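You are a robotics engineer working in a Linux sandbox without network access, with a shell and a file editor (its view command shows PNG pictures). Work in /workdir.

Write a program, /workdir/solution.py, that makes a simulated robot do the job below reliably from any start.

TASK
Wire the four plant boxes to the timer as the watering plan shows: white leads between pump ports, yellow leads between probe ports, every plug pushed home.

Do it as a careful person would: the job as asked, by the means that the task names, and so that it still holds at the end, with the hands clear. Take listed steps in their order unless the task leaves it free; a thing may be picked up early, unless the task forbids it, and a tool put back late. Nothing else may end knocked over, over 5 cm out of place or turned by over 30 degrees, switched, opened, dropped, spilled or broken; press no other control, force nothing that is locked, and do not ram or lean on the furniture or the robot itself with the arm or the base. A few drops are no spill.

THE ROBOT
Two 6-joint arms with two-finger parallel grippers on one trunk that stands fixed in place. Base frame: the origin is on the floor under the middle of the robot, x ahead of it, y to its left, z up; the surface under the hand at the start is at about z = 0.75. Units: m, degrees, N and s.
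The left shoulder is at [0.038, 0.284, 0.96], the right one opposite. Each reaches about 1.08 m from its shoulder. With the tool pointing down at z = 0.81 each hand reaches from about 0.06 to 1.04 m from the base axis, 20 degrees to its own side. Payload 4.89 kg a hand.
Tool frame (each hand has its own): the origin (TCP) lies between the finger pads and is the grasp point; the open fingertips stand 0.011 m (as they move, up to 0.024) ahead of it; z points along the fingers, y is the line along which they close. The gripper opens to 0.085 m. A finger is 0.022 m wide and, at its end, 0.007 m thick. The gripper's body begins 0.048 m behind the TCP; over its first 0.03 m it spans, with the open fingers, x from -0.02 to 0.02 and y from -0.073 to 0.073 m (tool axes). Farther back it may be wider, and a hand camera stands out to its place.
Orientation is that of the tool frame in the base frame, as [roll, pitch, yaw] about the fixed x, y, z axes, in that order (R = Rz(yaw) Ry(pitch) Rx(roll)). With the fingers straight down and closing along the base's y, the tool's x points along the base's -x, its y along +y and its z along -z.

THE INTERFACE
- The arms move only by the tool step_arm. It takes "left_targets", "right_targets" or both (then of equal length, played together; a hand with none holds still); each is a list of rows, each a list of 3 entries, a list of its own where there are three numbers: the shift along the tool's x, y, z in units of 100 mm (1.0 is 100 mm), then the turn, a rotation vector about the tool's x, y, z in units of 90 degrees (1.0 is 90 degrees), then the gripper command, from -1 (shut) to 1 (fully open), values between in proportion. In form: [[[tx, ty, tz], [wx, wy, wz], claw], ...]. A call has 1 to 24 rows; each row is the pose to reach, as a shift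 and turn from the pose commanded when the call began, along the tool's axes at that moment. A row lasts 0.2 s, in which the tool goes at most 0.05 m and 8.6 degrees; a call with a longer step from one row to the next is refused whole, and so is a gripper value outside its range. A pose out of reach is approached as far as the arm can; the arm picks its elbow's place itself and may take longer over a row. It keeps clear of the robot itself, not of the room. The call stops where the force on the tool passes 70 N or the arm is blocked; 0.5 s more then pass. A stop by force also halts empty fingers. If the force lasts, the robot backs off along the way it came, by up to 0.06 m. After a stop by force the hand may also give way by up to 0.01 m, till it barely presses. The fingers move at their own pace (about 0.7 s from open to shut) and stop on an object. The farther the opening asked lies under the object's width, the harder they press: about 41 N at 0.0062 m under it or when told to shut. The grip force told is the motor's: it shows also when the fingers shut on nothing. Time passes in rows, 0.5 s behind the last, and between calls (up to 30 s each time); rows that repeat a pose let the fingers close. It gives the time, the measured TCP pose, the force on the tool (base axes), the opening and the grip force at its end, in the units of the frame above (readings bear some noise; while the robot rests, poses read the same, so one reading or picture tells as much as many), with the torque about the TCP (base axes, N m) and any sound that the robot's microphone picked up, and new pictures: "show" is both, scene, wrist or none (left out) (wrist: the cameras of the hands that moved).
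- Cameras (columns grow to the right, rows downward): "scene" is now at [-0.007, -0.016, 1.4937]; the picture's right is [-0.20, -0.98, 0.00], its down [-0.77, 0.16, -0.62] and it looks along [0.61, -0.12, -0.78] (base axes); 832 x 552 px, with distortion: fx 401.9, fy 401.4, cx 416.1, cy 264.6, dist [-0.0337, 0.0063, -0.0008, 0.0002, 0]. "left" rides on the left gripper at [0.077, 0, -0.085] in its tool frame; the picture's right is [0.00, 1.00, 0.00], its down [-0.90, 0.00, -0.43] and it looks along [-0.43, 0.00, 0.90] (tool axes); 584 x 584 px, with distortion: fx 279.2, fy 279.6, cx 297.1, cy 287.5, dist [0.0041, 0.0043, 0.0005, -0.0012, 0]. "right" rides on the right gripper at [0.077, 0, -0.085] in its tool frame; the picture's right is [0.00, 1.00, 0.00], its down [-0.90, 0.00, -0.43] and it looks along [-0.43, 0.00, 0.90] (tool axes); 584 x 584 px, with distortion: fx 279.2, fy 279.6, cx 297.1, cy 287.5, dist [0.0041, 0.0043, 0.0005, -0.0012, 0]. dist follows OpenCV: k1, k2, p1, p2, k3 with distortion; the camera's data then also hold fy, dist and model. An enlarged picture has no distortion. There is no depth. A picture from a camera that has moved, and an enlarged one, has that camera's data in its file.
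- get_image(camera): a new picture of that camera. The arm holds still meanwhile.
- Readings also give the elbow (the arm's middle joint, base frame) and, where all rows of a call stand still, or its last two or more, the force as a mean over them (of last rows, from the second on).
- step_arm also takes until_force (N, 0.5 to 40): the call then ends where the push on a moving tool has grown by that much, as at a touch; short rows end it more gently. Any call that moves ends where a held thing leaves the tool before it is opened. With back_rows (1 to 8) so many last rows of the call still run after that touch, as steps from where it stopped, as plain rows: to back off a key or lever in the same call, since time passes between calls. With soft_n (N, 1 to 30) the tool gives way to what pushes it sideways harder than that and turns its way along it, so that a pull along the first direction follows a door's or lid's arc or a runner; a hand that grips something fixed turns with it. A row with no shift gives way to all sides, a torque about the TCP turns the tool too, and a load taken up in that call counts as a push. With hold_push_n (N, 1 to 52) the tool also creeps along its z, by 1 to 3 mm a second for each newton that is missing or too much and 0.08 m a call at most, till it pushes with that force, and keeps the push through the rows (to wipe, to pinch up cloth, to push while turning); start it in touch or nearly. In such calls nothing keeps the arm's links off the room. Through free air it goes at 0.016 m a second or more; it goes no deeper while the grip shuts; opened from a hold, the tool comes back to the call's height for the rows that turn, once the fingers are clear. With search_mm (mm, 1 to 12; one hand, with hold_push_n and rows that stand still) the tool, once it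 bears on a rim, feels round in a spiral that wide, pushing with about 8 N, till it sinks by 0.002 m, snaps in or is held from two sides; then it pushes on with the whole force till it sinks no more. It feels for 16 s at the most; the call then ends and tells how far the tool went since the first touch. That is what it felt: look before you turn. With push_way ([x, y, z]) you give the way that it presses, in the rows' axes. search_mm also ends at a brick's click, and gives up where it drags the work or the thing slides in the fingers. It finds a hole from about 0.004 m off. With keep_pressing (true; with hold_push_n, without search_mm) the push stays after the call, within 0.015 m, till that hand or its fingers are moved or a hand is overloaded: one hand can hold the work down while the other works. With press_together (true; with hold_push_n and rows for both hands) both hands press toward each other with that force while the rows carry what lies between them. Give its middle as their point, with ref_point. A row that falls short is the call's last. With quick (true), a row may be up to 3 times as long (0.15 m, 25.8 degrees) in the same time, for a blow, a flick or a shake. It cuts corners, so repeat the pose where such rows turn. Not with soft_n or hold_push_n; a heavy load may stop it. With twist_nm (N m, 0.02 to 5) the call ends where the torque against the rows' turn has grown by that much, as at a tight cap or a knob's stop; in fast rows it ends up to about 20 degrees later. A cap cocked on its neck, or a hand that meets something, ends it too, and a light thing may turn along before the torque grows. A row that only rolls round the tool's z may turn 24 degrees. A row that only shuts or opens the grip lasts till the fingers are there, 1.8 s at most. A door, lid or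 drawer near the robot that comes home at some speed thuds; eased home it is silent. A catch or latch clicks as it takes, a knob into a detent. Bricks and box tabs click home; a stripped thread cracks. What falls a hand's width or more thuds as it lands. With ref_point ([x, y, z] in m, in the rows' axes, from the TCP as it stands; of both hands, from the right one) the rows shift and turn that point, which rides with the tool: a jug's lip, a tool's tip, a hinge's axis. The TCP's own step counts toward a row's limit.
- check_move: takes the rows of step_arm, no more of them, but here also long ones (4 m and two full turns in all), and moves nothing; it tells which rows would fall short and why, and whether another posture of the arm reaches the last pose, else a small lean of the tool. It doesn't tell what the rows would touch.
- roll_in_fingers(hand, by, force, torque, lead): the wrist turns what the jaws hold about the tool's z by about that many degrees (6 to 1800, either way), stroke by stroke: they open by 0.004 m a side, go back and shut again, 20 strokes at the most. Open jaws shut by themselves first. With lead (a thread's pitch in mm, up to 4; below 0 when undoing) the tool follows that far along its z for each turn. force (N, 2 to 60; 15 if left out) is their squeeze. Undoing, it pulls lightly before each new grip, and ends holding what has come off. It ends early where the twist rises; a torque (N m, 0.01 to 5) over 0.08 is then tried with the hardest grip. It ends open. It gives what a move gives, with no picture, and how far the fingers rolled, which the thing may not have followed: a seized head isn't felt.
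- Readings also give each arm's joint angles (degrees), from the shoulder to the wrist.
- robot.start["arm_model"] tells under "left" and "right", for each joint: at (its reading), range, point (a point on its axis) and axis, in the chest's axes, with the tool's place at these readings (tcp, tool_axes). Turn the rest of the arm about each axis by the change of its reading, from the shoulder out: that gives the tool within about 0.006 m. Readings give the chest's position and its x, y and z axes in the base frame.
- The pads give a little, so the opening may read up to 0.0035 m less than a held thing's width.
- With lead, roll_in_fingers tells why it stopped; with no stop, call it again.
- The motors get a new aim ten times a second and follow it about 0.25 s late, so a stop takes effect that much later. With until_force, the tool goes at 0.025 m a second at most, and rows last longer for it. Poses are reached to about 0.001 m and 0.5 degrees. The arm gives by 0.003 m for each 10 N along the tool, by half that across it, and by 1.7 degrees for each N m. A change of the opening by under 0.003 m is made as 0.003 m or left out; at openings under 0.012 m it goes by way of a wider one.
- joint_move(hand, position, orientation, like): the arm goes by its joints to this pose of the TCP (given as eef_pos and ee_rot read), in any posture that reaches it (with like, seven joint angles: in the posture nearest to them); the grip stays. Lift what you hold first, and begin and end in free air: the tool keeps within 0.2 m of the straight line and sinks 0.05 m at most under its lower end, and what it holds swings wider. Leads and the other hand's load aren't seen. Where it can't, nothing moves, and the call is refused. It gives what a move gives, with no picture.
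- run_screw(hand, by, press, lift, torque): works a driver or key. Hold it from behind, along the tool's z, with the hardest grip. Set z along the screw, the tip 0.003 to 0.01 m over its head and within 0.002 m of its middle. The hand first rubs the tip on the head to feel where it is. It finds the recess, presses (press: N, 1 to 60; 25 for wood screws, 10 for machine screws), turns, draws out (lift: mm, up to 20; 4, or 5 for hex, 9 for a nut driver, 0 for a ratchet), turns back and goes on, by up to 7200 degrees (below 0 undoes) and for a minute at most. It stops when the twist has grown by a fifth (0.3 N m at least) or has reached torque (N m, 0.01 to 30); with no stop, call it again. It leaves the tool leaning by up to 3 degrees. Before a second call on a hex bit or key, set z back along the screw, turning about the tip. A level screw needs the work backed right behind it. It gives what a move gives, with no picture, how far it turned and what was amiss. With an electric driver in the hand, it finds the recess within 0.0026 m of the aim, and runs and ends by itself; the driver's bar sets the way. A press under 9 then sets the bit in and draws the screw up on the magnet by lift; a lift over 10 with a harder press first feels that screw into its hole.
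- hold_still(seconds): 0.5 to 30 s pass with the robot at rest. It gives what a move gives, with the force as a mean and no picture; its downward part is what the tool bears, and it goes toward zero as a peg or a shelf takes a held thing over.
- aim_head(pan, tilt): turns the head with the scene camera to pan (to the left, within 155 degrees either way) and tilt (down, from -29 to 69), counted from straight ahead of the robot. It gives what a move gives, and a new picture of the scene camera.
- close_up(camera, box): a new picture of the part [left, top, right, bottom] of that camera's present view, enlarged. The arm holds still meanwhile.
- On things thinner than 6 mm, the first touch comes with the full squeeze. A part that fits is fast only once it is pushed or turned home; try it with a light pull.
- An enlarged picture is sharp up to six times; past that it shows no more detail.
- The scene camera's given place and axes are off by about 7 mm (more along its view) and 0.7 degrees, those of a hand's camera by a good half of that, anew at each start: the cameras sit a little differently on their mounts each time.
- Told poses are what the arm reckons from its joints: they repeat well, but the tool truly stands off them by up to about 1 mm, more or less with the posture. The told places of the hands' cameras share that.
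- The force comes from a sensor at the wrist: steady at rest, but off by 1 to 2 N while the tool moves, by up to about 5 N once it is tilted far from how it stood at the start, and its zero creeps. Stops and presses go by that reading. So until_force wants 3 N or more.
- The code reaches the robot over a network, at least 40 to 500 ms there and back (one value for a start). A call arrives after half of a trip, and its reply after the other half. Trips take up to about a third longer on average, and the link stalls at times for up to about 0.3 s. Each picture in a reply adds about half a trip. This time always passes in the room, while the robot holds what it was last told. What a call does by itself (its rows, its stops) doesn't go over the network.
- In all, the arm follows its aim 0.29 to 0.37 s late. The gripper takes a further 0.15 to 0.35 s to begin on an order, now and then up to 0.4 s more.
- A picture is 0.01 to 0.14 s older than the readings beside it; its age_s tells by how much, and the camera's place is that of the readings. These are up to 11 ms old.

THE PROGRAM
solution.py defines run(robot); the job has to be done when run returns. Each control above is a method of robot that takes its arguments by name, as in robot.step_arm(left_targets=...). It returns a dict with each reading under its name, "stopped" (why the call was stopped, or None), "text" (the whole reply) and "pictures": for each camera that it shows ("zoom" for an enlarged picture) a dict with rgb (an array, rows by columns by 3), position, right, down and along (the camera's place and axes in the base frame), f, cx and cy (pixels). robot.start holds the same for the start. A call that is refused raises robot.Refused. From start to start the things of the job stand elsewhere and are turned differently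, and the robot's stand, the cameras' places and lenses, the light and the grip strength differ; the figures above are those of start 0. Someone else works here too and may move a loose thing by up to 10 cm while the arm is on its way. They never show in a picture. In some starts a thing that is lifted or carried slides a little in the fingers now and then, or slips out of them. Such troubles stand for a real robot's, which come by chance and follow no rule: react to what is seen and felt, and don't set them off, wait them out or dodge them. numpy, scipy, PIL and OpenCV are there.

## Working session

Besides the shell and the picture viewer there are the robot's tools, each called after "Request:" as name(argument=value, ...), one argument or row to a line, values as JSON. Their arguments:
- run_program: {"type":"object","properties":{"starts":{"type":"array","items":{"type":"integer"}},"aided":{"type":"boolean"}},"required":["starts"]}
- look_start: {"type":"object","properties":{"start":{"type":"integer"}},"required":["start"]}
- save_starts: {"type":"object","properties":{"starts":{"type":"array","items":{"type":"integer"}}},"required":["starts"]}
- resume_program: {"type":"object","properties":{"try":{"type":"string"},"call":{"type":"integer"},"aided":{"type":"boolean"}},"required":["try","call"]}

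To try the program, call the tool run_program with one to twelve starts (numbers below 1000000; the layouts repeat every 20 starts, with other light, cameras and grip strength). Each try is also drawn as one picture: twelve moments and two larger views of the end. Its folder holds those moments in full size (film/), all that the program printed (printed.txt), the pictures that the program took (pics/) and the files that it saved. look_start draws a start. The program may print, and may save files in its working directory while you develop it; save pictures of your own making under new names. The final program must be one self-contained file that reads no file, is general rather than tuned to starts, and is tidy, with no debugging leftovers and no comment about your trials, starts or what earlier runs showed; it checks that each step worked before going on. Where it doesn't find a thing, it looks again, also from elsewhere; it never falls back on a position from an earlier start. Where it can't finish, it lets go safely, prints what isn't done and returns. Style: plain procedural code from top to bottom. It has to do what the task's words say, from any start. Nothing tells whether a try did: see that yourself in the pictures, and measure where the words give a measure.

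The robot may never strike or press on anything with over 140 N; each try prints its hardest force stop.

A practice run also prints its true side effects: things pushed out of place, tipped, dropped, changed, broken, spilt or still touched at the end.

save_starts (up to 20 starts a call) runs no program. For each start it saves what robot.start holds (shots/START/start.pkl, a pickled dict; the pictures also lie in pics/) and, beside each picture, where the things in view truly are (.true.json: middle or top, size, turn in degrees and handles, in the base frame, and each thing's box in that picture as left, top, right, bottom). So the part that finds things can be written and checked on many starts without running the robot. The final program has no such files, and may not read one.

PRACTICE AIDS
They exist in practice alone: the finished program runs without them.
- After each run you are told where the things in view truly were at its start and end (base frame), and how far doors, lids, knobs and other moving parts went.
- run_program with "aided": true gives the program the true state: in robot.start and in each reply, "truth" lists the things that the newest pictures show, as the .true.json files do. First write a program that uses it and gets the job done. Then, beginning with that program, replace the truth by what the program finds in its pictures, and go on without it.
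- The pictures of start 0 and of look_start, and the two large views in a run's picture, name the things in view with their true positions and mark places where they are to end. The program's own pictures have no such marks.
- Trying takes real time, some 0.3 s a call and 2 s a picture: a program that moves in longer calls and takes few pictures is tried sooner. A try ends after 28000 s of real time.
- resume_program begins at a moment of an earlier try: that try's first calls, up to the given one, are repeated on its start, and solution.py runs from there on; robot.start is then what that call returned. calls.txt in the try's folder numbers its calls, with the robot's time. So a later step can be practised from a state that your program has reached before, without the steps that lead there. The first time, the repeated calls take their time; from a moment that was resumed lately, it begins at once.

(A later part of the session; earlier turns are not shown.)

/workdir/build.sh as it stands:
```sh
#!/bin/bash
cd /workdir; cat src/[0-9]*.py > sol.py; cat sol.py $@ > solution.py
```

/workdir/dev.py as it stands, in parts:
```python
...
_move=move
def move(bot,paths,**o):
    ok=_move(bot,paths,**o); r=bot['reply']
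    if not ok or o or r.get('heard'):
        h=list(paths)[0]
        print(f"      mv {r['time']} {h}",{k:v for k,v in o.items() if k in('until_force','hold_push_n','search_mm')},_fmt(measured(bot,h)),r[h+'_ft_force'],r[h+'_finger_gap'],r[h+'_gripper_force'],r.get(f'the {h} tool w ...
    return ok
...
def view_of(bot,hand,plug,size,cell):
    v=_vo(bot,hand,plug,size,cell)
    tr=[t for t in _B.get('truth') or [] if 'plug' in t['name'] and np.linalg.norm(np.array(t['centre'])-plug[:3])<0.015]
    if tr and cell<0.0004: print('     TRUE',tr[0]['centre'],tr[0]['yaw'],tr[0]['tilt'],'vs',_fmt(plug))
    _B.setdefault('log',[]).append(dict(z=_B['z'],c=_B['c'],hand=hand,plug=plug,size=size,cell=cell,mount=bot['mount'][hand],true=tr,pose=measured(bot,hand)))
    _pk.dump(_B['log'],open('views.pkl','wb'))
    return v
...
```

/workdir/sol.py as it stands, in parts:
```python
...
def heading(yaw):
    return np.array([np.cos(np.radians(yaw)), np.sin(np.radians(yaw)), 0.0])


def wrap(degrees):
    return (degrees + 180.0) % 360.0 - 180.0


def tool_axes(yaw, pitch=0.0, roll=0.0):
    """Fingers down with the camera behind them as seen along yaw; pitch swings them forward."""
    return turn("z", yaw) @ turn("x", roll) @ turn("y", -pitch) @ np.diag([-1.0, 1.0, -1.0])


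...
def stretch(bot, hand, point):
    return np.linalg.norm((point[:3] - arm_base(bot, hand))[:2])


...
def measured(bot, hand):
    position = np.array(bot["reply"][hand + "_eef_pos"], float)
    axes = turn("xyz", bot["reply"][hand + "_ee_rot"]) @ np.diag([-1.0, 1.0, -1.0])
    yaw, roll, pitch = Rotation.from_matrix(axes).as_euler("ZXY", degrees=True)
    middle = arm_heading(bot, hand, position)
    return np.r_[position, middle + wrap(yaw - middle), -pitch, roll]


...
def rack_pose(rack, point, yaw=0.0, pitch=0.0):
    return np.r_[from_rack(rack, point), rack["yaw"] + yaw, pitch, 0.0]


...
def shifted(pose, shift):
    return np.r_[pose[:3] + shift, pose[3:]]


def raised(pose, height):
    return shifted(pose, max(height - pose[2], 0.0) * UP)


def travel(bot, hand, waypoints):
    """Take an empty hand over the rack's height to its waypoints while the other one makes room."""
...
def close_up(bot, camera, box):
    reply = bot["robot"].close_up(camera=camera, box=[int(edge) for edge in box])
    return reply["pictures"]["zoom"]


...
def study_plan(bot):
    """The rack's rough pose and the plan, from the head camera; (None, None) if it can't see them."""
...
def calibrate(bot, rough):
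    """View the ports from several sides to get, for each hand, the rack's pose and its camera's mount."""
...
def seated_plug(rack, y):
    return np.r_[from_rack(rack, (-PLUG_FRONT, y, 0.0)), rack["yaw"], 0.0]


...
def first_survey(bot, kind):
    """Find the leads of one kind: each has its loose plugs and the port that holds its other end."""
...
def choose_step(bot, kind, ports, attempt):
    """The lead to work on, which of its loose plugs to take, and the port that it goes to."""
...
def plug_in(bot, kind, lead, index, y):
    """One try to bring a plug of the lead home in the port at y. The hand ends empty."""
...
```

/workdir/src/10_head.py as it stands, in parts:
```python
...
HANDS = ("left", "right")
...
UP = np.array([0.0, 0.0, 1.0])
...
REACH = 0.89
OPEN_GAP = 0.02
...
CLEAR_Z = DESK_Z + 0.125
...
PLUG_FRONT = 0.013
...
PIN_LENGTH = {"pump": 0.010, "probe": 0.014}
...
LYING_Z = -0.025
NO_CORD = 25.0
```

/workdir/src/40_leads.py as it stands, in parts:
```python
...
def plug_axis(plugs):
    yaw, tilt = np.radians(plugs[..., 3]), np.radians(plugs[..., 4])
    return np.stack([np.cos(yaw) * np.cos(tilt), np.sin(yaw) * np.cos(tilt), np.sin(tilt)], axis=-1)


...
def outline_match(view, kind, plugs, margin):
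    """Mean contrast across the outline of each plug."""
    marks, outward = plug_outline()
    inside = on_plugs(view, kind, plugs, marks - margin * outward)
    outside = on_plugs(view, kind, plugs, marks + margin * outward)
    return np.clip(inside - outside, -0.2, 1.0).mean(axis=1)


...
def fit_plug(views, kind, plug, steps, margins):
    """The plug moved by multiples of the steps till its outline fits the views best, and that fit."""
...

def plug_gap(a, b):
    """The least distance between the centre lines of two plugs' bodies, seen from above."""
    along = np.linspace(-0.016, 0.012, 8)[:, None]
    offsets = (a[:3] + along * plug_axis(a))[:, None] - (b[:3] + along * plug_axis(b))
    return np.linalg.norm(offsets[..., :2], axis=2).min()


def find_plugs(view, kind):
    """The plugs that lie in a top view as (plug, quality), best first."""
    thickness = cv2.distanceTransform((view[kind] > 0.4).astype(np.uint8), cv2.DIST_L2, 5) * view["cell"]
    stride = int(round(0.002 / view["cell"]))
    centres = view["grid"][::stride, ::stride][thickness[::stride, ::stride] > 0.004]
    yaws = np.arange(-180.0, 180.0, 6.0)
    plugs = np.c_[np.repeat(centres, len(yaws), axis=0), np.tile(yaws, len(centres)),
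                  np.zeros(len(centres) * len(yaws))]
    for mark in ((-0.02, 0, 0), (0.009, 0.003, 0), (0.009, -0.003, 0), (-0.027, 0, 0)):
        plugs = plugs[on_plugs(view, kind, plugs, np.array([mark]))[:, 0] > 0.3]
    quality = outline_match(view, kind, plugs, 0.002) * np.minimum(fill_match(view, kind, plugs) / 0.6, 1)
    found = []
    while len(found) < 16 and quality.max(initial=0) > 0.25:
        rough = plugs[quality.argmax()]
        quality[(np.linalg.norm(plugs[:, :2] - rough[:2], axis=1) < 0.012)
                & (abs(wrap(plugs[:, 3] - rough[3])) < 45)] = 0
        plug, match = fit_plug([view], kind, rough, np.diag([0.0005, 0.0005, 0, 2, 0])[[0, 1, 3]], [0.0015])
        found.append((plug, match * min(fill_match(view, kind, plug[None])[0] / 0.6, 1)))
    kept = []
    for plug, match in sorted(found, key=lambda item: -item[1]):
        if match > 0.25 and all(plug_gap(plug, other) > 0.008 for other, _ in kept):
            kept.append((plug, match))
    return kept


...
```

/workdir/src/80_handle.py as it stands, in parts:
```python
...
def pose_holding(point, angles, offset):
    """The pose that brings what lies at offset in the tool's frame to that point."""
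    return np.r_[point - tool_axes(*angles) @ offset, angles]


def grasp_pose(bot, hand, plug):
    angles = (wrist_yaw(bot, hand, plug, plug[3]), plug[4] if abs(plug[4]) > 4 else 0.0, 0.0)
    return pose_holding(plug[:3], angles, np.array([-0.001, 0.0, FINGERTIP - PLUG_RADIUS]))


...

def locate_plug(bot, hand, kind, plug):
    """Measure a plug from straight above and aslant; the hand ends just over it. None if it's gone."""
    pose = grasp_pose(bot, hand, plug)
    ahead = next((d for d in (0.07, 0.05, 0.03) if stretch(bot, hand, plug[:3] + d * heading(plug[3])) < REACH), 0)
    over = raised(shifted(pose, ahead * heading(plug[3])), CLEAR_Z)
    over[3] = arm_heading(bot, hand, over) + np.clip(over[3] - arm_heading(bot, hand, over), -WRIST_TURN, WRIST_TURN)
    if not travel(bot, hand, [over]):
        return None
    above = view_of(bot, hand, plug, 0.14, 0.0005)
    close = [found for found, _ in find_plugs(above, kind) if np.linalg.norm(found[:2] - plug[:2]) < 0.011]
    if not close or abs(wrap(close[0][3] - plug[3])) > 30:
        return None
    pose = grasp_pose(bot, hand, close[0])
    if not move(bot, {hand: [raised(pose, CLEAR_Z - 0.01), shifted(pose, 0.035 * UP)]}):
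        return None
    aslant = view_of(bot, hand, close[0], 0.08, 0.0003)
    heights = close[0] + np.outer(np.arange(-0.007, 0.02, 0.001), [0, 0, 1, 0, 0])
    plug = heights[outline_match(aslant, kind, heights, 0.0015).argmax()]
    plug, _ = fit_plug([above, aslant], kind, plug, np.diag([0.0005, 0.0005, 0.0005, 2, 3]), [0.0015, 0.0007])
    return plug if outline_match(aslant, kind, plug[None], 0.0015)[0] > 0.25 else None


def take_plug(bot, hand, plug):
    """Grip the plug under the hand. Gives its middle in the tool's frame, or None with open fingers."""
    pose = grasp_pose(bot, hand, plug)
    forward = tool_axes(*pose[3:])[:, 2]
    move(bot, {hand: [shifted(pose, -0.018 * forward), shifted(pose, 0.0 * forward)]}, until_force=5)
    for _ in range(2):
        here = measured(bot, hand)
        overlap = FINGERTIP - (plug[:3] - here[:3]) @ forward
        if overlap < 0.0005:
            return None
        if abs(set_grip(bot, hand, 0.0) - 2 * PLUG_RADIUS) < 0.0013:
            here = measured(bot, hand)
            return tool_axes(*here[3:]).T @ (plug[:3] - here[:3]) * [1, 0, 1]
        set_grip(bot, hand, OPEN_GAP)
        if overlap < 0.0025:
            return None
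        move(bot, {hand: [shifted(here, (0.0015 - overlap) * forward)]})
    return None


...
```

View /workdir/v/a.png

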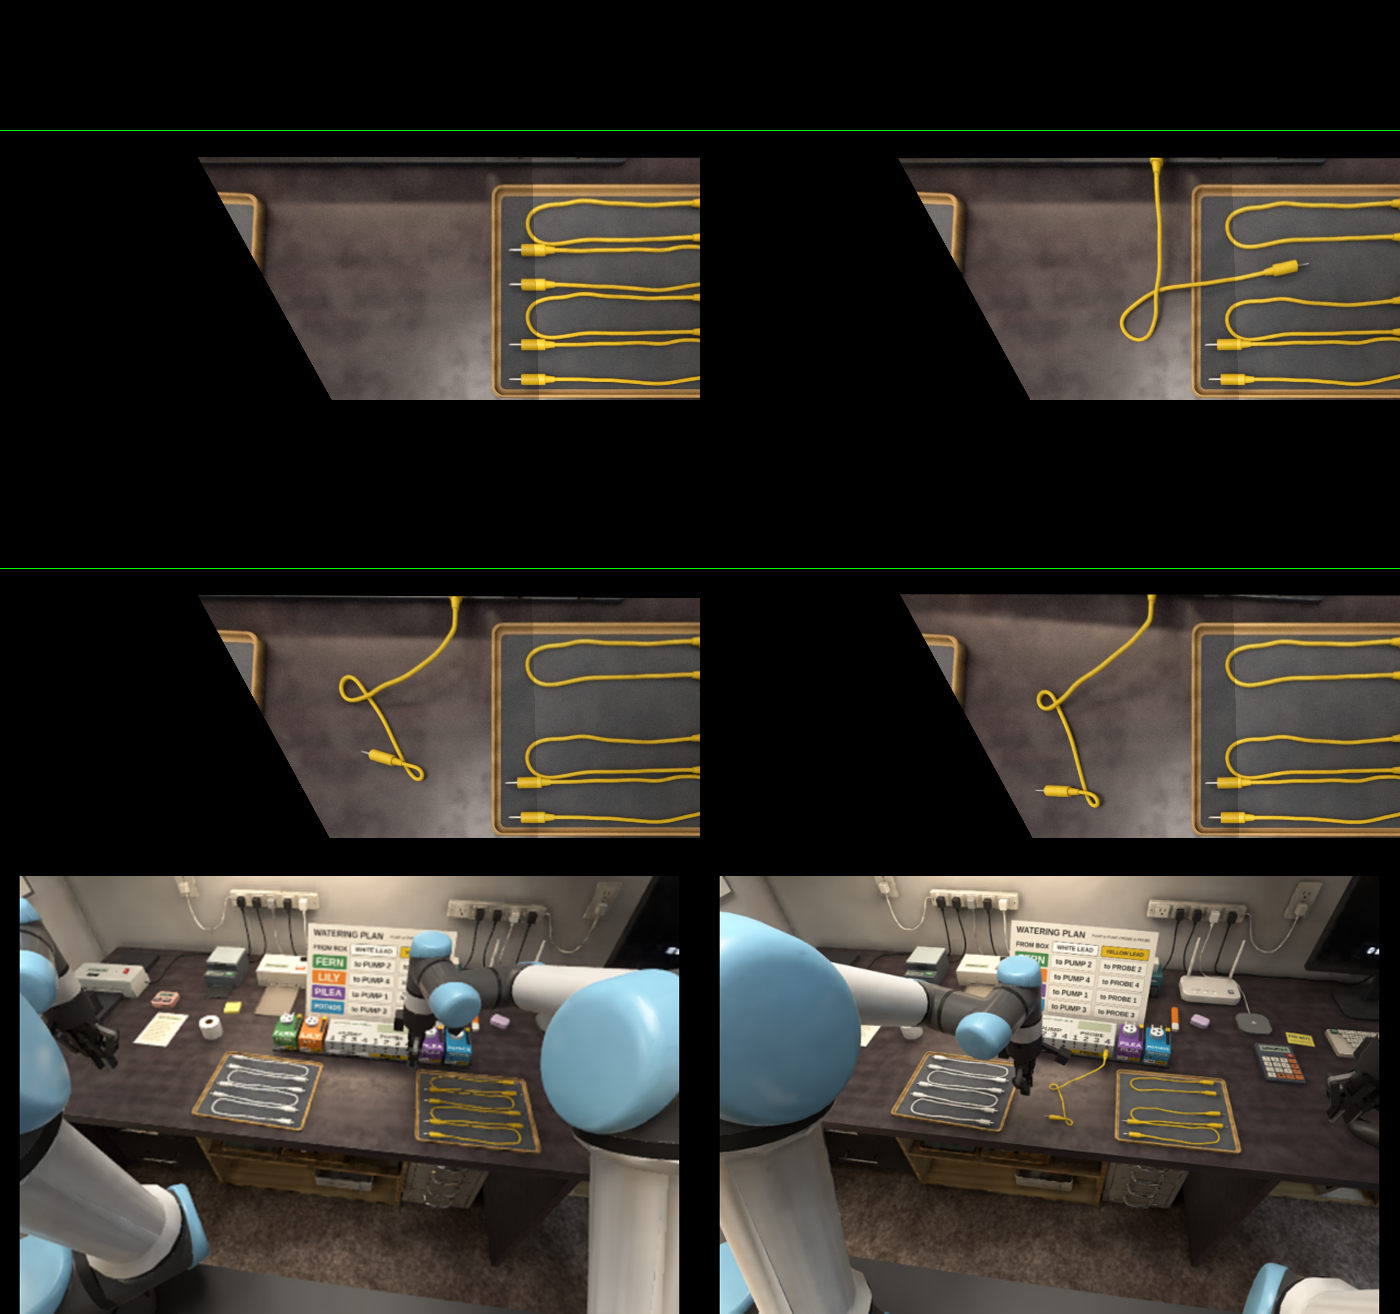

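```bash
cd /workdir && ls runs; for r in runs/00[2345]_*; do echo == $r; cut -c1-200 $r/printed.txt | head -60; done | head -150; grep -h "mv " runs/007_start0/printed.txt | grep hold_push | cut -c1-220
```

```text
002_start0
003_start0
004_start0
005_start0
006_start0
006_start12
006_start14
006_start2
006_start5
006_start8
007_start0
007_start11
== runs/002_start0
4.96 times; it has an f, cx and cy of its own
[{'name': 'white pump lead', 'centre': [0.444, 0.157, 0.758], 'corners': [[0.425, 0.062, 0.761], [0.463, 0.062, 0.761], [0.463, 0.235, 0.757], [0.43, 0.237, 0.757]], 'top_z': 0.761}, {'name': 'white p
[{'name': 'white pump lead', 'centre': [0.444, 0.157, 0.758], 'corners': [[0.425, 0.062, 0.761], [0.463, 0.062, 0.761], [0.463, 0.235, 0.757], [0.43, 0.237, 0.757]], 'top_z': 0.761}, {'name': 'white p
left 2.8 [0.6204, 0.0303, 0.8504] [-180.0, 29.8, -179.8] [-0.3, -0.6, 1.6] 0.0853 None
time: 2.8
left_eef_pos: [0.6204, 0.0303, 0.8504]
left_ee_rot: [-180.0, 29.8, -179.8]
left_ft_force: [-0.3, -0.6, 1.6]
left_moment: [0.08, 0.1, 0.04]
left_finger_gap: 0.0853
left_gripper_force: 0.1
left_joint angles: [28.4, 33.1, 0.0, 107.1, 166.9, 103.7, 25.3]
left_elbow: [0.2611, 0.3041, 1.3161]
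right_eef_pos: [0.5317, -0.2708, 1.0926]
right_ee_rot: [-180.0, 0.0, 179.9]
right_ft_force: [-0.1, -0.5, -0.2]
right_moment: [0.07, 0.0, 0.0]
right_finger_gap: 0.0853
right_gripper_force: 0.1
right_joint angles: [1.9, -1.6, 0.0, 99.0, 97.4, 90.0, 1.9]
right_elbow: [0.0479, -0.4128, 1.3849]
left joints allow a turn about the tool's z of: [200.0, -150.0]
chest position: [-0.0, -0.0002, 0.9599]
chest axes: [[1.0, -0.0001, 0.0], [0.0001, 1.0, 0.0001], [0.0, -0.0001, 1.0]]
head pan, tilt: [-11.4, 51.5]
[{'name': 'white pump lead', 'centre': [0.444, 0.157, 0.758], 'corners': [[0.425, 0.062, 0.761], [0.463, 0.062, 0.761], [0.463, 0.235, 0.757], [0.43, 0.237, 0.757]], 'top_z': 0.761}, {'name': 'white p
[{'name': 'white pump lead', 'centre': [0.444, 0.157, 0.758], 'corners': [[0.425, 0.062, 0.761], [0.463, 0.062, 0.761], [0.463, 0.235, 0.757], [0.43, 0.237, 0.757]], 'top_z': 0.761}, {'name': 'white p
left 4.7 [0.6189, -0.1199, 0.8292] [-180.0, 45.3, 179.9] [-0.8, -0.7, 1.6] 0.0853 None
[{'name': 'white pump lead', 'centre': [0.444, 0.157, 0.758], 'corners': [[0.425, 0.062, 0.761], [0.463, 0.062, 0.761], [0.463, 0.235, 0.757], [0.43, 0.237, 0.757]], 'top_z': 0.761}, {'name': 'white p
[{'name': 'white pump lead', 'centre': [0.444, 0.157, 0.758], 'corners': [[0.425, 0.062, 0.761], [0.463, 0.062, 0.761], [0.463, 0.235, 0.757], [0.43, 0.237, 0.757]], 'top_z': 0.761}, {'name': 'white p
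left 8.5 [0.4697, 0.0503, 0.8307] [-179.9, 0.1, 90.0] [0.5, 0.0, -0.1] 0.0853 None
left 12.0 [0.5013, 0.2496, 0.9501] [179.9, 0.1, -179.9] [0.0, -0.1, 0.0] 0.0853 None
right 14.0 [0.619, -0.3003, 0.8509] [-179.8, 29.9, -179.9] [0.6, -0.4, 1.2] 0.0853 None
[{'name': 'white pump lead', 'centre': [0.444, 0.157, 0.758], 'corners': [[0.425, 0.062, 0.761], [0.463, 0.062, 0.761], [0.463, 0.235, 0.757], [0.43, 0.237, 0.757]], 'top_z': 0.761}, {'name': 'white p
[{'name': 'white pump lead', 'centre': [0.444, 0.157, 0.758], 'corners': [[0.425, 0.062, 0.761], [0.463, 0.062, 0.761], [0.463, 0.235, 0.757], [0.43, 0.237, 0.757]], 'top_z': 0.761}, {'name': 'white p
right 17.5 [0.4458, -0.3201, 0.8289] [179.9, 0.2, -89.8] [0.9, -0.3, 0.4] 0.0853 None
19.968191623687744
== runs/003_start0
left 3.2 [0.5673, 0.0412, 0.8201] [-180.0, -0.1, 90.1] [-0.2, 0.2, -0.1] 0.02 None
left 4.3 [0.5662, 0.041, 0.7997] [-179.9, -0.1, 90.2] [0.3, 0.1, 0.1] 0.02 None
(0, 0, 0)
rel left 5.3 [0.5664, 0.0412, 0.8] [180.0, -0.1, 90.2] [0.4, 0.1, 0.4] [-0.02, 0.06, -0.01] 0.02 0.1 None
(0.0005, 0, 0)
rel left 6.3 [0.5674, 0.0407, 0.8001] [180.0, -0.1, 90.2] [0.3, 0.2, 0.2] [-0.02, 0.05, 0.0] 0.02 0.0 None
(0.0005, 0, 0)
rel left 7.3 [0.5674, 0.0407, 0.8002] [180.0, -0.1, 90.2] [0.1, 0.1, 0.4] [-0.02, 0.03, 0.0] 0.02 0.1 None
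(-0.0005, 0, 0)
rel left 8.2 [0.5674, 0.0407, 0.8002] [180.0, -0.1, 90.2] [0.0, 0.3, 0.3] [-0.04, 0.01, -0.01] 0.02 0.1 None
(-0.0005, 0, 0)
rel left 9.2 [0.5674, 0.0407, 0.8002] [180.0, -0.1, 90.2] [0.1, 0.3, 0.3] [-0.05, 0.02, -0.01] 0.02 0.0 None
(0, 0.0005, 0)
rel left 10.2 [0.5664, 0.0407, 0.8] [180.0, -0.1, 90.2] [0.4, 0.1, 0.0] [-0.02, 0.06, 0.0] 0.02 0.0 None
(0, -0.0005, 0)
rel left 11.2 [0.5664, 0.0407, 0.8] [180.0, -0.1, 90.2] [0.1, 0.1, 0.1] [-0.02, 0.01, 0.0] 0.02 0.0 None
(0, 0, 0.0005)
rel left 12.2 [0.5664, 0.0407, 0.8] [180.0, -0.1, 90.2] [0.5, -0.1, 0.1] [0.02, 0.05, -0.01] 0.02 0.0 None
(0, 0, -0.0005)
rel left 13.2 [0.5664, 0.0407, 0.8] [180.0, -0.1, 90.2] [0.5, 0.2, 0.1] [-0.03, 0.07, 0.0] 0.02 0.1 None
(0, 0, 0)
rel left 14.2 [0.5664, 0.0407, 0.8] [180.0, -0.1, 90.2] [0.4, 0.1, 0.1] [-0.02, 0.05, 0.0] 0.02 0.2 None
left 15.2 [0.5675, 0.0419, 0.7948] [-179.9, 0.4, 89.7] [0.3, 1.0, 0.2] 0.02 None
rel left 17.4 [0.5681, 0.0416, 0.7828] [-179.9, 0.4, 89.7] [-0.1, 0.3, 1.3] [-0.02, 0.0, 0.01] 0.02 0.0 stopped in row 6 (left hand): the force on the tool changed by as much as was asked; the command
    ["stopped in row 6 (left hand): the force on the tool changed by as much as was asked; the commanded pose now lies on the row's line, as far along as the tool got"]
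rel left 18.6 [0.5681, 0.0416, 0.7828] [-179.9, 0.4, 89.7] [-0.1, 0.4, 1.0] [-0.04, 0.0, 0.0] 0.02 0.1 None
rel left 20.3 [0.5673, 0.0428, 0.7828] [-179.9, 0.4, 89.7] [0.4, 0.0, 0.4] [-0.01, -0.01, -0.01] 0.0119 41.0 None
rel left 22.0 [0.5672, 0.0421, 0.8323] [-179.9, 0.4, 89.7] [0.2, 0.3, -0.6] [-0.05, 0.02, -0.01] 0.0119 40.4 None
[{'name': 'white pump lead', 'centre': [0.55, 0.155, 0.772], 'corners': [[0.567, 0.061, 0.811], [0.573, 0.227, 0.763], [0.538, 0.232, 0.757], [0.528, 0.062, 0.761]], 'top_z': 0.811}, {'name': 'white p
left 25.6 [0.6199, -0.0377, 0.8397] [179.8, 0.0, 179.7] [0.4, 0.4, -0.2] 0.0119 None
[{'name': 'white pump lead', 'centre': [0.579, 0.067, 0.779], 'corners': [[0.602, -0.037, 0.818], [0.632, 0.118, 0.771], [0.548, 0.119, 0.759], [0.52, 0.042, 0.761]], 'top_z': 0.818}, {'name': 'white 
left 26.7 [0.6356, -0.0382, 0.8055] [179.8, 0.0, -179.8] [0.5, 0.3, -0.5] 0.0119 None
[{'name': 'white pump lead', 'centre': [0.586, 0.069, 0.766], 'corners': [[0.618, -0.037, 0.784], [0.635, 0.125, 0.764], [0.55, 0.118, 0.759], [0.519, 0.042, 0.761]], 'top_z': 0.784}, {'name': 'white 
49.91002607345581
== runs/004_start0
rel left 29.2 [0.6439, -0.0382, 0.8046] [179.8, 0.0, -179.8] [-0.6, 0.6, -0.4] [-0.08, 0.0, -0.01] 0.0119 40.5 stopped in row 7 (left hand): the force on the tool changed by as much as was asked; the 
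    ["stopped in row 7 (left hand): the force on the tool changed by as much as was asked; the commanded pose now lies on the row's line, as far along as the tool got"]
    T {'name': 'white pump plug', 'centre': [0.647, -0.037, 0.783], 'size': [0.012, 0.012, 0.046], 'yaw': -90.0, 'tilt': 90, 'foot_top_z': [0.777, 0.789]}
rel left 30.7 [0.6439, -0.0382, 0.8046] [179.8, 0.0, -179.8] [-0.2, 0.5, 0.0] [-0.06, 0.03, -0.01] 0.0119 40.6 None
rel left 36.6 [0.655, -0.0366, 0.8085] [180.0, -3.8, -179.9] [-1.8, 0.3, 0.2] [-0.1, 0.02, -0.04] 0.0119 40.9 stopped in row 3 (left hand): it sank and bears again, or is held from two sides; the comm
    ['the left tool went since the first touch: [0.0107, 0.0015, 0.0036]', 'heard: snap', 'stopped in row 3 (left hand): it sank and bears again, or is held from two sides; the commanded pose is now t
    T {'name': 'white pump plug', 'centre': [0.657, -0.035, 0.787], 'size': [0.012, 0.012, 0.046], 'yaw': -90.0, 'tilt': 88, 'foot_top_z': [0.78, 0.793]}
rel left 38.2 [0.655, -0.0366, 0.8085] [180.0, -3.7, -179.9] [-0.4, 0.2, 0.0] [-0.07, -0.02, -0.03] 0.0119 40.3 None
rel left 40.9 [0.6555, -0.0368, 0.8087] [179.6, -5.0, -179.9] [-29.4, 5.0, 7.4] [0.01, 0.4, 0.04] 0.0119 41.5 None
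    T {'name': 'white pump plug', 'centre': [0.657, -0.035, 0.787], 'size': [0.012, 0.012, 0.046], 'yaw': -90.0, 'tilt': 87, 'foot_top_z': [0.78, 0.794]}
rel left 42.4 [0.6555, -0.0368, 0.8087] [179.6, -5.0, -179.9] [-29.2, 5.1, 7.3] [0.0, 0.41, 0.05] 0.0119 40.5 None
rel left 43.8 [0.6555, -0.0368, 0.8087] [179.7, -5.0, -179.9] [-26.7, 4.4, 6.9] [0.0, 0.41, 0.05] 0.0119 40.8 None
rel left 45.2 [0.6555, -0.0368, 0.8086] [179.7, -4.8, -179.9] [-23.9, 3.2, 6.4] [0.0, 0.35, 0.03] 0.0119 40.8 None
rel left 46.6 [0.6554, -0.0367, 0.8086] [179.8, -4.7, 180.0] [-21.0, 2.4, 5.7] [-0.04, 0.29, 0.0] 0.0119 40.7 None
rel left 48.0 [0.6554, -0.0368, 0.8085] [179.7, -4.5, -179.9] [-17.8, 3.7, 5.5] [-0.03, 0.25, 0.03] 0.0119 40.7 None
rel left 49.4 [0.6554, -0.0368, 0.8085] [179.8, -4.4, -179.9] [-15.0, 2.7, 4.6] [-0.01, 0.21, 0.02] 0.0119 40.3 None
rel left 50.8 [0.6553, -0.0367, 0.8084] [179.8, -4.3, -179.9] [-12.2, 2.2, 4.2] [-0.06, 0.17, 0.01] 0.0119 41.2 None
rel left 52.2 [0.6553, -0.0367, 0.8084] [179.9, -4.1, -179.9] [-9.9, 1.2, 3.5] [-0.06, 0.09, -0.01] 0.0119 40.4 None
rel left 53.6 [0.6552, -0.0367, 0.8083] [-180.0, -4.0, 180.0] [-7.2, 0.4, 2.8] [-0.09, 0.05, -0.02] 0.0119 40.2 None
rel left 55.0 [0.6552, -0.0367, 0.8083] [179.9, -3.8, -179.9] [-4.3, 1.9, 2.3] [-0.07, 0.0, 0.01] 0.0119 41.0 None
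rel left 56.4 [0.6551, -0.0367, 0.8082] [179.9, -3.6, -179.9] [-0.8, 0.7, 2.3] [-0.09, -0.02, -0.01] 0.0119 40.9 None
rel left 57.8 [0.655, -0.0366, 0.8082] [-180.0, -3.5, -179.9] [2.6, -0.5, 1.7] [-0.11, -0.12, -0.04] 0.0119 40.9 None
rel left 59.2 [0.655, -0.0366, 0.8082] [-180.0, -3.4, -179.9] [2.8, -0.4, 1.8] [-0.12, -0.1, -0.04] 0.0119 40.3 None
    T {'name': 'white pump plug', 'centre': [0.657, -0.035, 0.786], 'size': [0.012, 0.012, 0.046], 'yaw': -90.0, 'tilt': 89, 'foot_top_z': [0.78, 0.793]}
61.36810302734375
                                                                                                                                                                                                        
== runs/005_start0
===== 0 0 0
left 28.1 [0.6377, -0.0367, 0.8073] [-179.7, -0.1, -179.8] [0.6, 0.3, -0.7] 0.0119 None
rel left 29.7 [0.6448, -0.0366, 0.8078] [-179.7, 0.0, -179.8] [1.2, 0.2, 0.3] [-0.04, 0.03, -0.02] 0.0119 41.2 stopped in row 5 (left hand): the force on the tool changed by as much
rel left 31.5 [0.6504, -0.0366, 0.8079] [-179.7, 0.1, -179.8] [4.0, -0.6, -0.7] [-0.09, -0.08, -0.03] 0.0119 41.1 stopped in row 5 (left hand): the force on the tool changed by as much
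rel left 33.7 [0.6541, -0.0366, 0.8078] [-179.9, -0.9, -180.0] [-1.7, 0.3, -0.9] [-0.06, 0.07, -0.03] 0.0119 41.1 stopped in row 8 (left hand): the force on the tool changed by as much
    ['heard: snap']
['stopped', 'text', 'time', "left joints allow a turn about the tool's z of", 'chest position', 'chest axes', 'head pan, tilt', 'heard', 'stopped in row 8 (left hand)', 'truth', 'pictures']
    T [0.657, -0.035, 0.786] 91
rel left 35.6 [0.6344, -0.0367, 0.8073] [-179.7, 0.1, -180.0] [0.2, 0.2, -0.4] [-0.03, 0.03, -0.02] 0.0119 40.6 
    ['heard: pop']
===== 0.001 0 0
left 36.7 [0.6379, -0.0356, 0.8072] [-179.9, 0.2, -179.9] [0.1, 0.9, -0.1] 0.0119 None
rel left 38.5 [0.6473, -0.0367, 0.8074] [179.9, 0.3, -180.0] [2.1, -1.0, -0.8] [-0.06, -0.07, -0.05] 0.0119 40.5 stopped in row 6 (left hand): the force on the tool changed by as much
rel left 40.1 [0.6509, -0.0365, 0.8076] [179.9, -0.2, 179.9] [3.9, -0.7, -0.5] [-0.05, -0.01, -0.04] 0.0119 40.6 stopped in row 5 (left hand): the force on the tool changed by as much
rel left 42.4 [0.6541, -0.0365, 0.8078] [-179.9, -1.0, 179.6] [-0.7, -3.5, -1.6] [-0.15, 0.06, -0.07] 0.0119 41.0 stopped in row 8 (left hand): the force on the tool changed by as much
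    ['heard: snap']
['stopped', 'text', 'time', "left joints allow a turn about the tool's z of", 'chest position', 'chest axes', 'head pan, tilt', 'heard', 'stopped in row 8 (left hand)', 'truth', 'pictures']
    T [0.657, -0.035, 0.786] 91
rel left 44.2 [0.6347, -0.0356, 0.8077] [179.8, 0.1, -179.9] [0.5, 0.5, -0.1] [-0.05, 0.06, -0.03] 0.0119 40.9 
    ['heard: pop']
===== 0 0.0015 0
left 45.2 [0.638, -0.0365, 0.8089] [-179.7, 0.0, -179.9] [0.1, 0.7, 0.0] 0.0119 None
rel left 47.0 [0.6457, -0.0366, 0.8092] [-179.7, 0.2, -179.9] [0.8, 0.4, 1.2] [-0.05, -0.07, -0.03] 0.0116 41.0 stopped in row 5 (left hand): the force on the tool changed by as much
rel left 48.7 [0.6508, -0.0366, 0.8093] [-179.7, 0.0, -179.9] [4.5, -0.9, -0.1] [-0.1, -0.1, -0.06] 0.0116 40.7 stopped in row 5 (left hand): the force on the tool changed by as much
rel left 51.0 [0.6551, -0.0367, 0.8087] [180.0, -1.0, 180.0] [-1.4, 0.6, -0.6] [-0.11, 0.09, 0.0] 0.0116 41.0 stopped in row 8 (left hand): the force on the tool changed by as much
    ['heard: snap']
['stopped', 'text', 'time', "left joints allow a turn about the tool's z of", 'chest position', 'chest axes', 'head pan, tilt', 'heard', 'stopped in row 8 (left hand)', 'truth', 'pictures']
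    T [0.657, -0.035, 0.786] 91
rel left 52.9 [0.635, -0.037, 0.8094] [-179.8, 0.0, -180.0] [0.8, 0.4, -0.1] [-0.05, 0.12, -0.02] 0.0116 41.0 
    ['heard: pop']
===== 0 -0.002 0
left 53.9 [0.6377, -0.0365, 0.8049] [-179.8, 0.0, -180.0] [0.2, 0.4, 0.3] 0.0116 None
rel left 55.6 [0.6454, -0.0359, 0.8041] [-179.9, -0.3, -180.0] [-0.3, 0.4, -0.7] [-0.06, 0.0, -0.02] 0.0116 41.2 stopped in row 5 (left hand): the force on the tool changed by as much
rel left 57.0 [0.6455, -0.0362, 0.8047] [-179.9, -0.5, 180.0] [-0.6, 0.9, -0.7] [-0.12, 0.07, -0.02] 0.0116 41.6 stopped in row 4 (left hand): the force on the tool changed by as much
rel left 59.1 [0.6459, -0.0364, 0.8043] [180.0, -0.9, 180.0] [-1.5, 0.7, -0.1] [-0.07, 0.08, 0.0] 0.0116 40.5 stopped in row 6 (left hand): the force on the tool changed by as much
['stopped', 'text', 'time', "left joints allow a turn about the tool's z of", 'chest position', 'chest axes', 'head pan, tilt', 'stopped in row 6 (left hand)', 'truth', 'pictures']
    T [0.647, -0.035, 0.781] 92
rel left 61.0 [0.6265, -0.0364, 0.8045] [-179.9, 0.0, -180.0] [0.9, 0.3, -0.5] [-0.04, 0.12, -0.02] 0.0116 40.9 
===== 0.002 -0.002 1
left 61.9 [0.6376, -0.0347, 0.8056] [-179.9, 0.0, -180.0] [0.2, 0.1, -0.2] 0.0116 None
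rel left 68.2 [0.6556, -0.0364, 0.809] [179.7, -2.2, 179.8] [-1.5, -0.9, -0.6] [-0.05, 0.03, 0.03] 0.0116 40.9 stopped in row 3 (left hand): it sank and bears again, or is held from
    ['the left tool went since the first touch: [0.0101, -0.0021, 0.0037]', 'heard: snap']
['stopped', 'text', 'time', "left joints allow a turn about the tool's z of", 'the left tool went since the first touch', 'chest position', 'chest axes', 'head pan, tilt', 'heard', 'stopped in row 3 (
    T [0.657, -0.035, 0.786] 90
rel left 70.3 [0.6359, -0.0368, 0.8085] [179.6, -2.1, 179.8] [0.6, 0.4, -0.4] [-0.05, 0.09, 0.0] 0.0116 40.9 
    ['heard: pop']
===== -0.002 0.002 1
left 71.5 [0.6386, -0.0384, 0.8093] [-179.9, 0.2, -179.9] [0.2, 0.5, -0.5] 0.0116 None
rel left 76.5 [0.6555, -0.0366, 0.809] [179.7, -1.8, 180.0] [-1.3, 0.0, -0.2] [-0.1, 0.09, 0.01] 0.0116 41.3 stopped in row 3 (left hand): it sank and bears again, or is held from
      mv 44.9 right {'hold_push_n': 30, 'search_mm': 5} [0.6564 -0.2460 0.8078 0.1000 -1.5 -0.0000] [-4.9, 0.0, 3.3] 0.0119 40.4 [0.0133, 0.0001, 0.0011] HEARD snap stopped in row 6 (right hand): it sank and bears again,
      mv 72.6 right {'hold_push_n': 30, 'search_mm': 5} [0.6590 0.0107 0.8080 0.2178 -3.4 -0.2995] [-2.6, -0.3, 2.4] 0.0116 40.9 [0.0161, 0.0003, -0.0015] HEARD snap stopped in row 6 (right hand): it sank and bears again
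      mv 100.1 right {'hold_push_n': 30, 'search_mm': 5} [0.6577 -0.0361 0.8080 0.1026 -1.5 -0.1000] [-3.7, -0.1, 1.9] 0.0119 40.8 [0.0071, -0.0001, 0.0003] HEARD snap stopped in row 6 (right hand): it sank and bears aga
      mv 127.3 right {'hold_push_n': 30, 'search_mm': 5} [0.6583 -0.2931 0.8065 0.3000 -2.0 0.0000] [-5.5, 0.4, 3.0] 0.0119 40.5 [0.0096, -0.0001, -0.0016] HEARD snap stopped in row 6 (right hand): it sank and bears agai
```

```bash
cd /workdir && python3 - <<'E'
import re
s=open('src/40_leads.py').read()
s=s.replace('''def plug_gap(a, b):''','''def plug_in_space(views, kind, plug):
    """A plug's place, yaw and tilt from views taken on either side of it."""
    views = [dict(view, **{kind: cv2.GaussianBlur(np.minimum(view[kind] / 0.7, 1), (0, 0), 0.0005 / view["cell"])})
             for view in views]
    sight = plug[:3] - views[0]["position"]
    guesses = plug + np.outer(np.arange(-0.008, 0.025, 0.001), np.r_[sight / sight[2], 0, 0])
    plug = guesses[sum(outline_match(view, kind, guesses, 0.0015) for view in views).argmax()]
    for margins in ([0.0015, 0.0007], [0.0007, 0.0002]):
        seen = np.array([fit_plug([view], kind, plug, LEVEL_STEPS, margins)[0] for view in views])
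        sights = seen[:, :3] - [view["position"] for view in views]
        sights /= np.linalg.norm(sights, axis=1, keepdims=True)
        flatten = np.eye(3) - sights[:, :, None] * sights[:, None, :]
        middle = np.linalg.solve(flatten.sum(axis=0), np.einsum("kij,kj->i", flatten, seen[:, :3]))
        axis = np.linalg.svd(np.cross(sights, plug_axis(seen)))[2][-1]
        axis *= np.sign(axis @ plug_axis(plug))
        plug = np.r_[middle, np.degrees([np.arctan2(axis[1], axis[0]), np.arcsin(axis[2])])]
    return plug, min(outline_match(view, kind, plug[None], 0.0015)[0] for view in views)


def plug_gap(a, b):''')
s=s.replace("np.diag([0.0005, 0.0005, 0, 2, 0])[[0, 1, 3]]","LEVEL_STEPS")
open('src/40_leads.py','w').write(s)
s=open('src/10_head.py').read()
s=s.replace("NO_CORD = 25.0\n","NO_CORD = 25.0\nLEVEL_STEPS = np.diag([0.0005, 0.0005, 0, 2, 0])[[0, 1, 3]]\n")
open('src/10_head.py','w').write(s)
s=open('src/80_handle.py').read()
a=s.index('def locate_plug'); b=s.index('def take_plug')
s=s[:a]+'''def locate_plug(bot, hand, kind, plug):
    """Measure a plug from both sides and from close by; the hand ends just over it. None if it's gone."""
    over = raised(grasp_pose(bot, hand, plug), CLEAR_Z)
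    across = heading(plug[3] + 90) * np.copysign(1, (bot["aim"][hand] - over)[:3] @ heading(plug[3] + 90))
    views = []
    for way in (across, -across):
        aside = next((d for d in (0.08, 0.06, 0.04) if stretch(bot, hand, over[:3] + d * way) < REACH), 0.0)
        if not travel(bot, hand, [shifted(over, aside * way)]):
            return None
        views.append(view_of(bot, hand, plug, 0.1, 0.0004))
    close = [found for found, _ in find_plugs(views[0], kind)
             if np.linalg.norm(found[:2] - plug[:2]) < 0.012 and abs(wrap(found[3] - plug[3])) < 30]
    if not close:
        return None
    plug, match = plug_in_space(views, kind, close[0])
    pose = grasp_pose(bot, hand, plug)
    if match < 0.3 or not move(bot, {hand: [raised(pose, CLEAR_Z - 0.01), shifted(pose, 0.035 * UP)]}):
        return None
    plug, match = plug_in_space(views + [view_of(bot, hand, plug, 0.08, 0.0003)], kind, plug)
    return plug if match > 0.3 else None


'''+s[b:]
s=s.replace("shifted(pose, 0.0 * forward)","pose")
open('src/80_handle.py','w').write(s)
E
cat > e1.py <<'E'

def push_home(bot, hand, kind, offset, y):
    rack = bot["rack"][hand]
    inward = heading(rack["yaw"])
    home = pose_holding(seated_plug(rack, y)[:3], (rack["yaw"], 0, 0), offset)
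    ready = shifted(home, -(PIN_LENGTH[kind] + 0.004) * inward)
    _move(bot, {hand: [shifted(ready, 0.018 * UP - 0.004 * inward), ready]})
    tip = (offset - [PLUG_FRONT + PIN_LENGTH[kind], 0, 0]).tolist()
    bot["sounds"] = ""
    out=[]; x0=None
    for o in [{"hold_push_n": 8, "search_mm": 5}]+[{"hold_push_n": f} for f in range(8,38,2)]:
        _move(bot, {hand: [bot["aim"][hand]] * 4}, push_way=[-1, 0, 0], ref_point=tip, **o)
        here = measured(bot, hand); r=bot['reply']
        short = (seated_plug(rack, y)[:3] - here[:3] - tool_axes(*here[3:]) @ offset) @ inward
        out.append('%d:%.0f/%.1f%s'%(o['hold_push_n'],-r[hand+'_ft_force'][0],short*1000,'*'+r['heard'] if r.get('heard') else ''))
        if x0 is None and 'snap' in bot['sounds']: x0=short
        if short<-0.004 or (x0 is not None and short<x0-0.0025): break
    print('RAMP',kind,' '.join(out))
    bot['aim'][hand]=measured(bot,hand)
    _move(bot,{hand:[shifted(bot['aim'][hand],-0.003*inward)]})
    return True
def wire(bot):
    rough, plan = study_plan(bot); calibrate(bot, rough)
    bot["gap"] = dict.fromkeys(HANDS, OPEN_GAP)
    for kind,y in (('pump',0.259),('probe',-0.259)):
        first_survey(bot,kind)
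        lead,index,_=choose_step(bot,kind,(y,y),0)
        plug_in(bot,kind,lead,index,y)
    h='left'
    travel(bot,h,[rack_pose(bot['rack'][h],(0.03,0.08,0.16),0,0)])
    close_up(bot,h,(60,0,520,400))
    return []
E
./build.sh dev.py e1.py; python3 -c "import solution"
```

```text
(no output)
```

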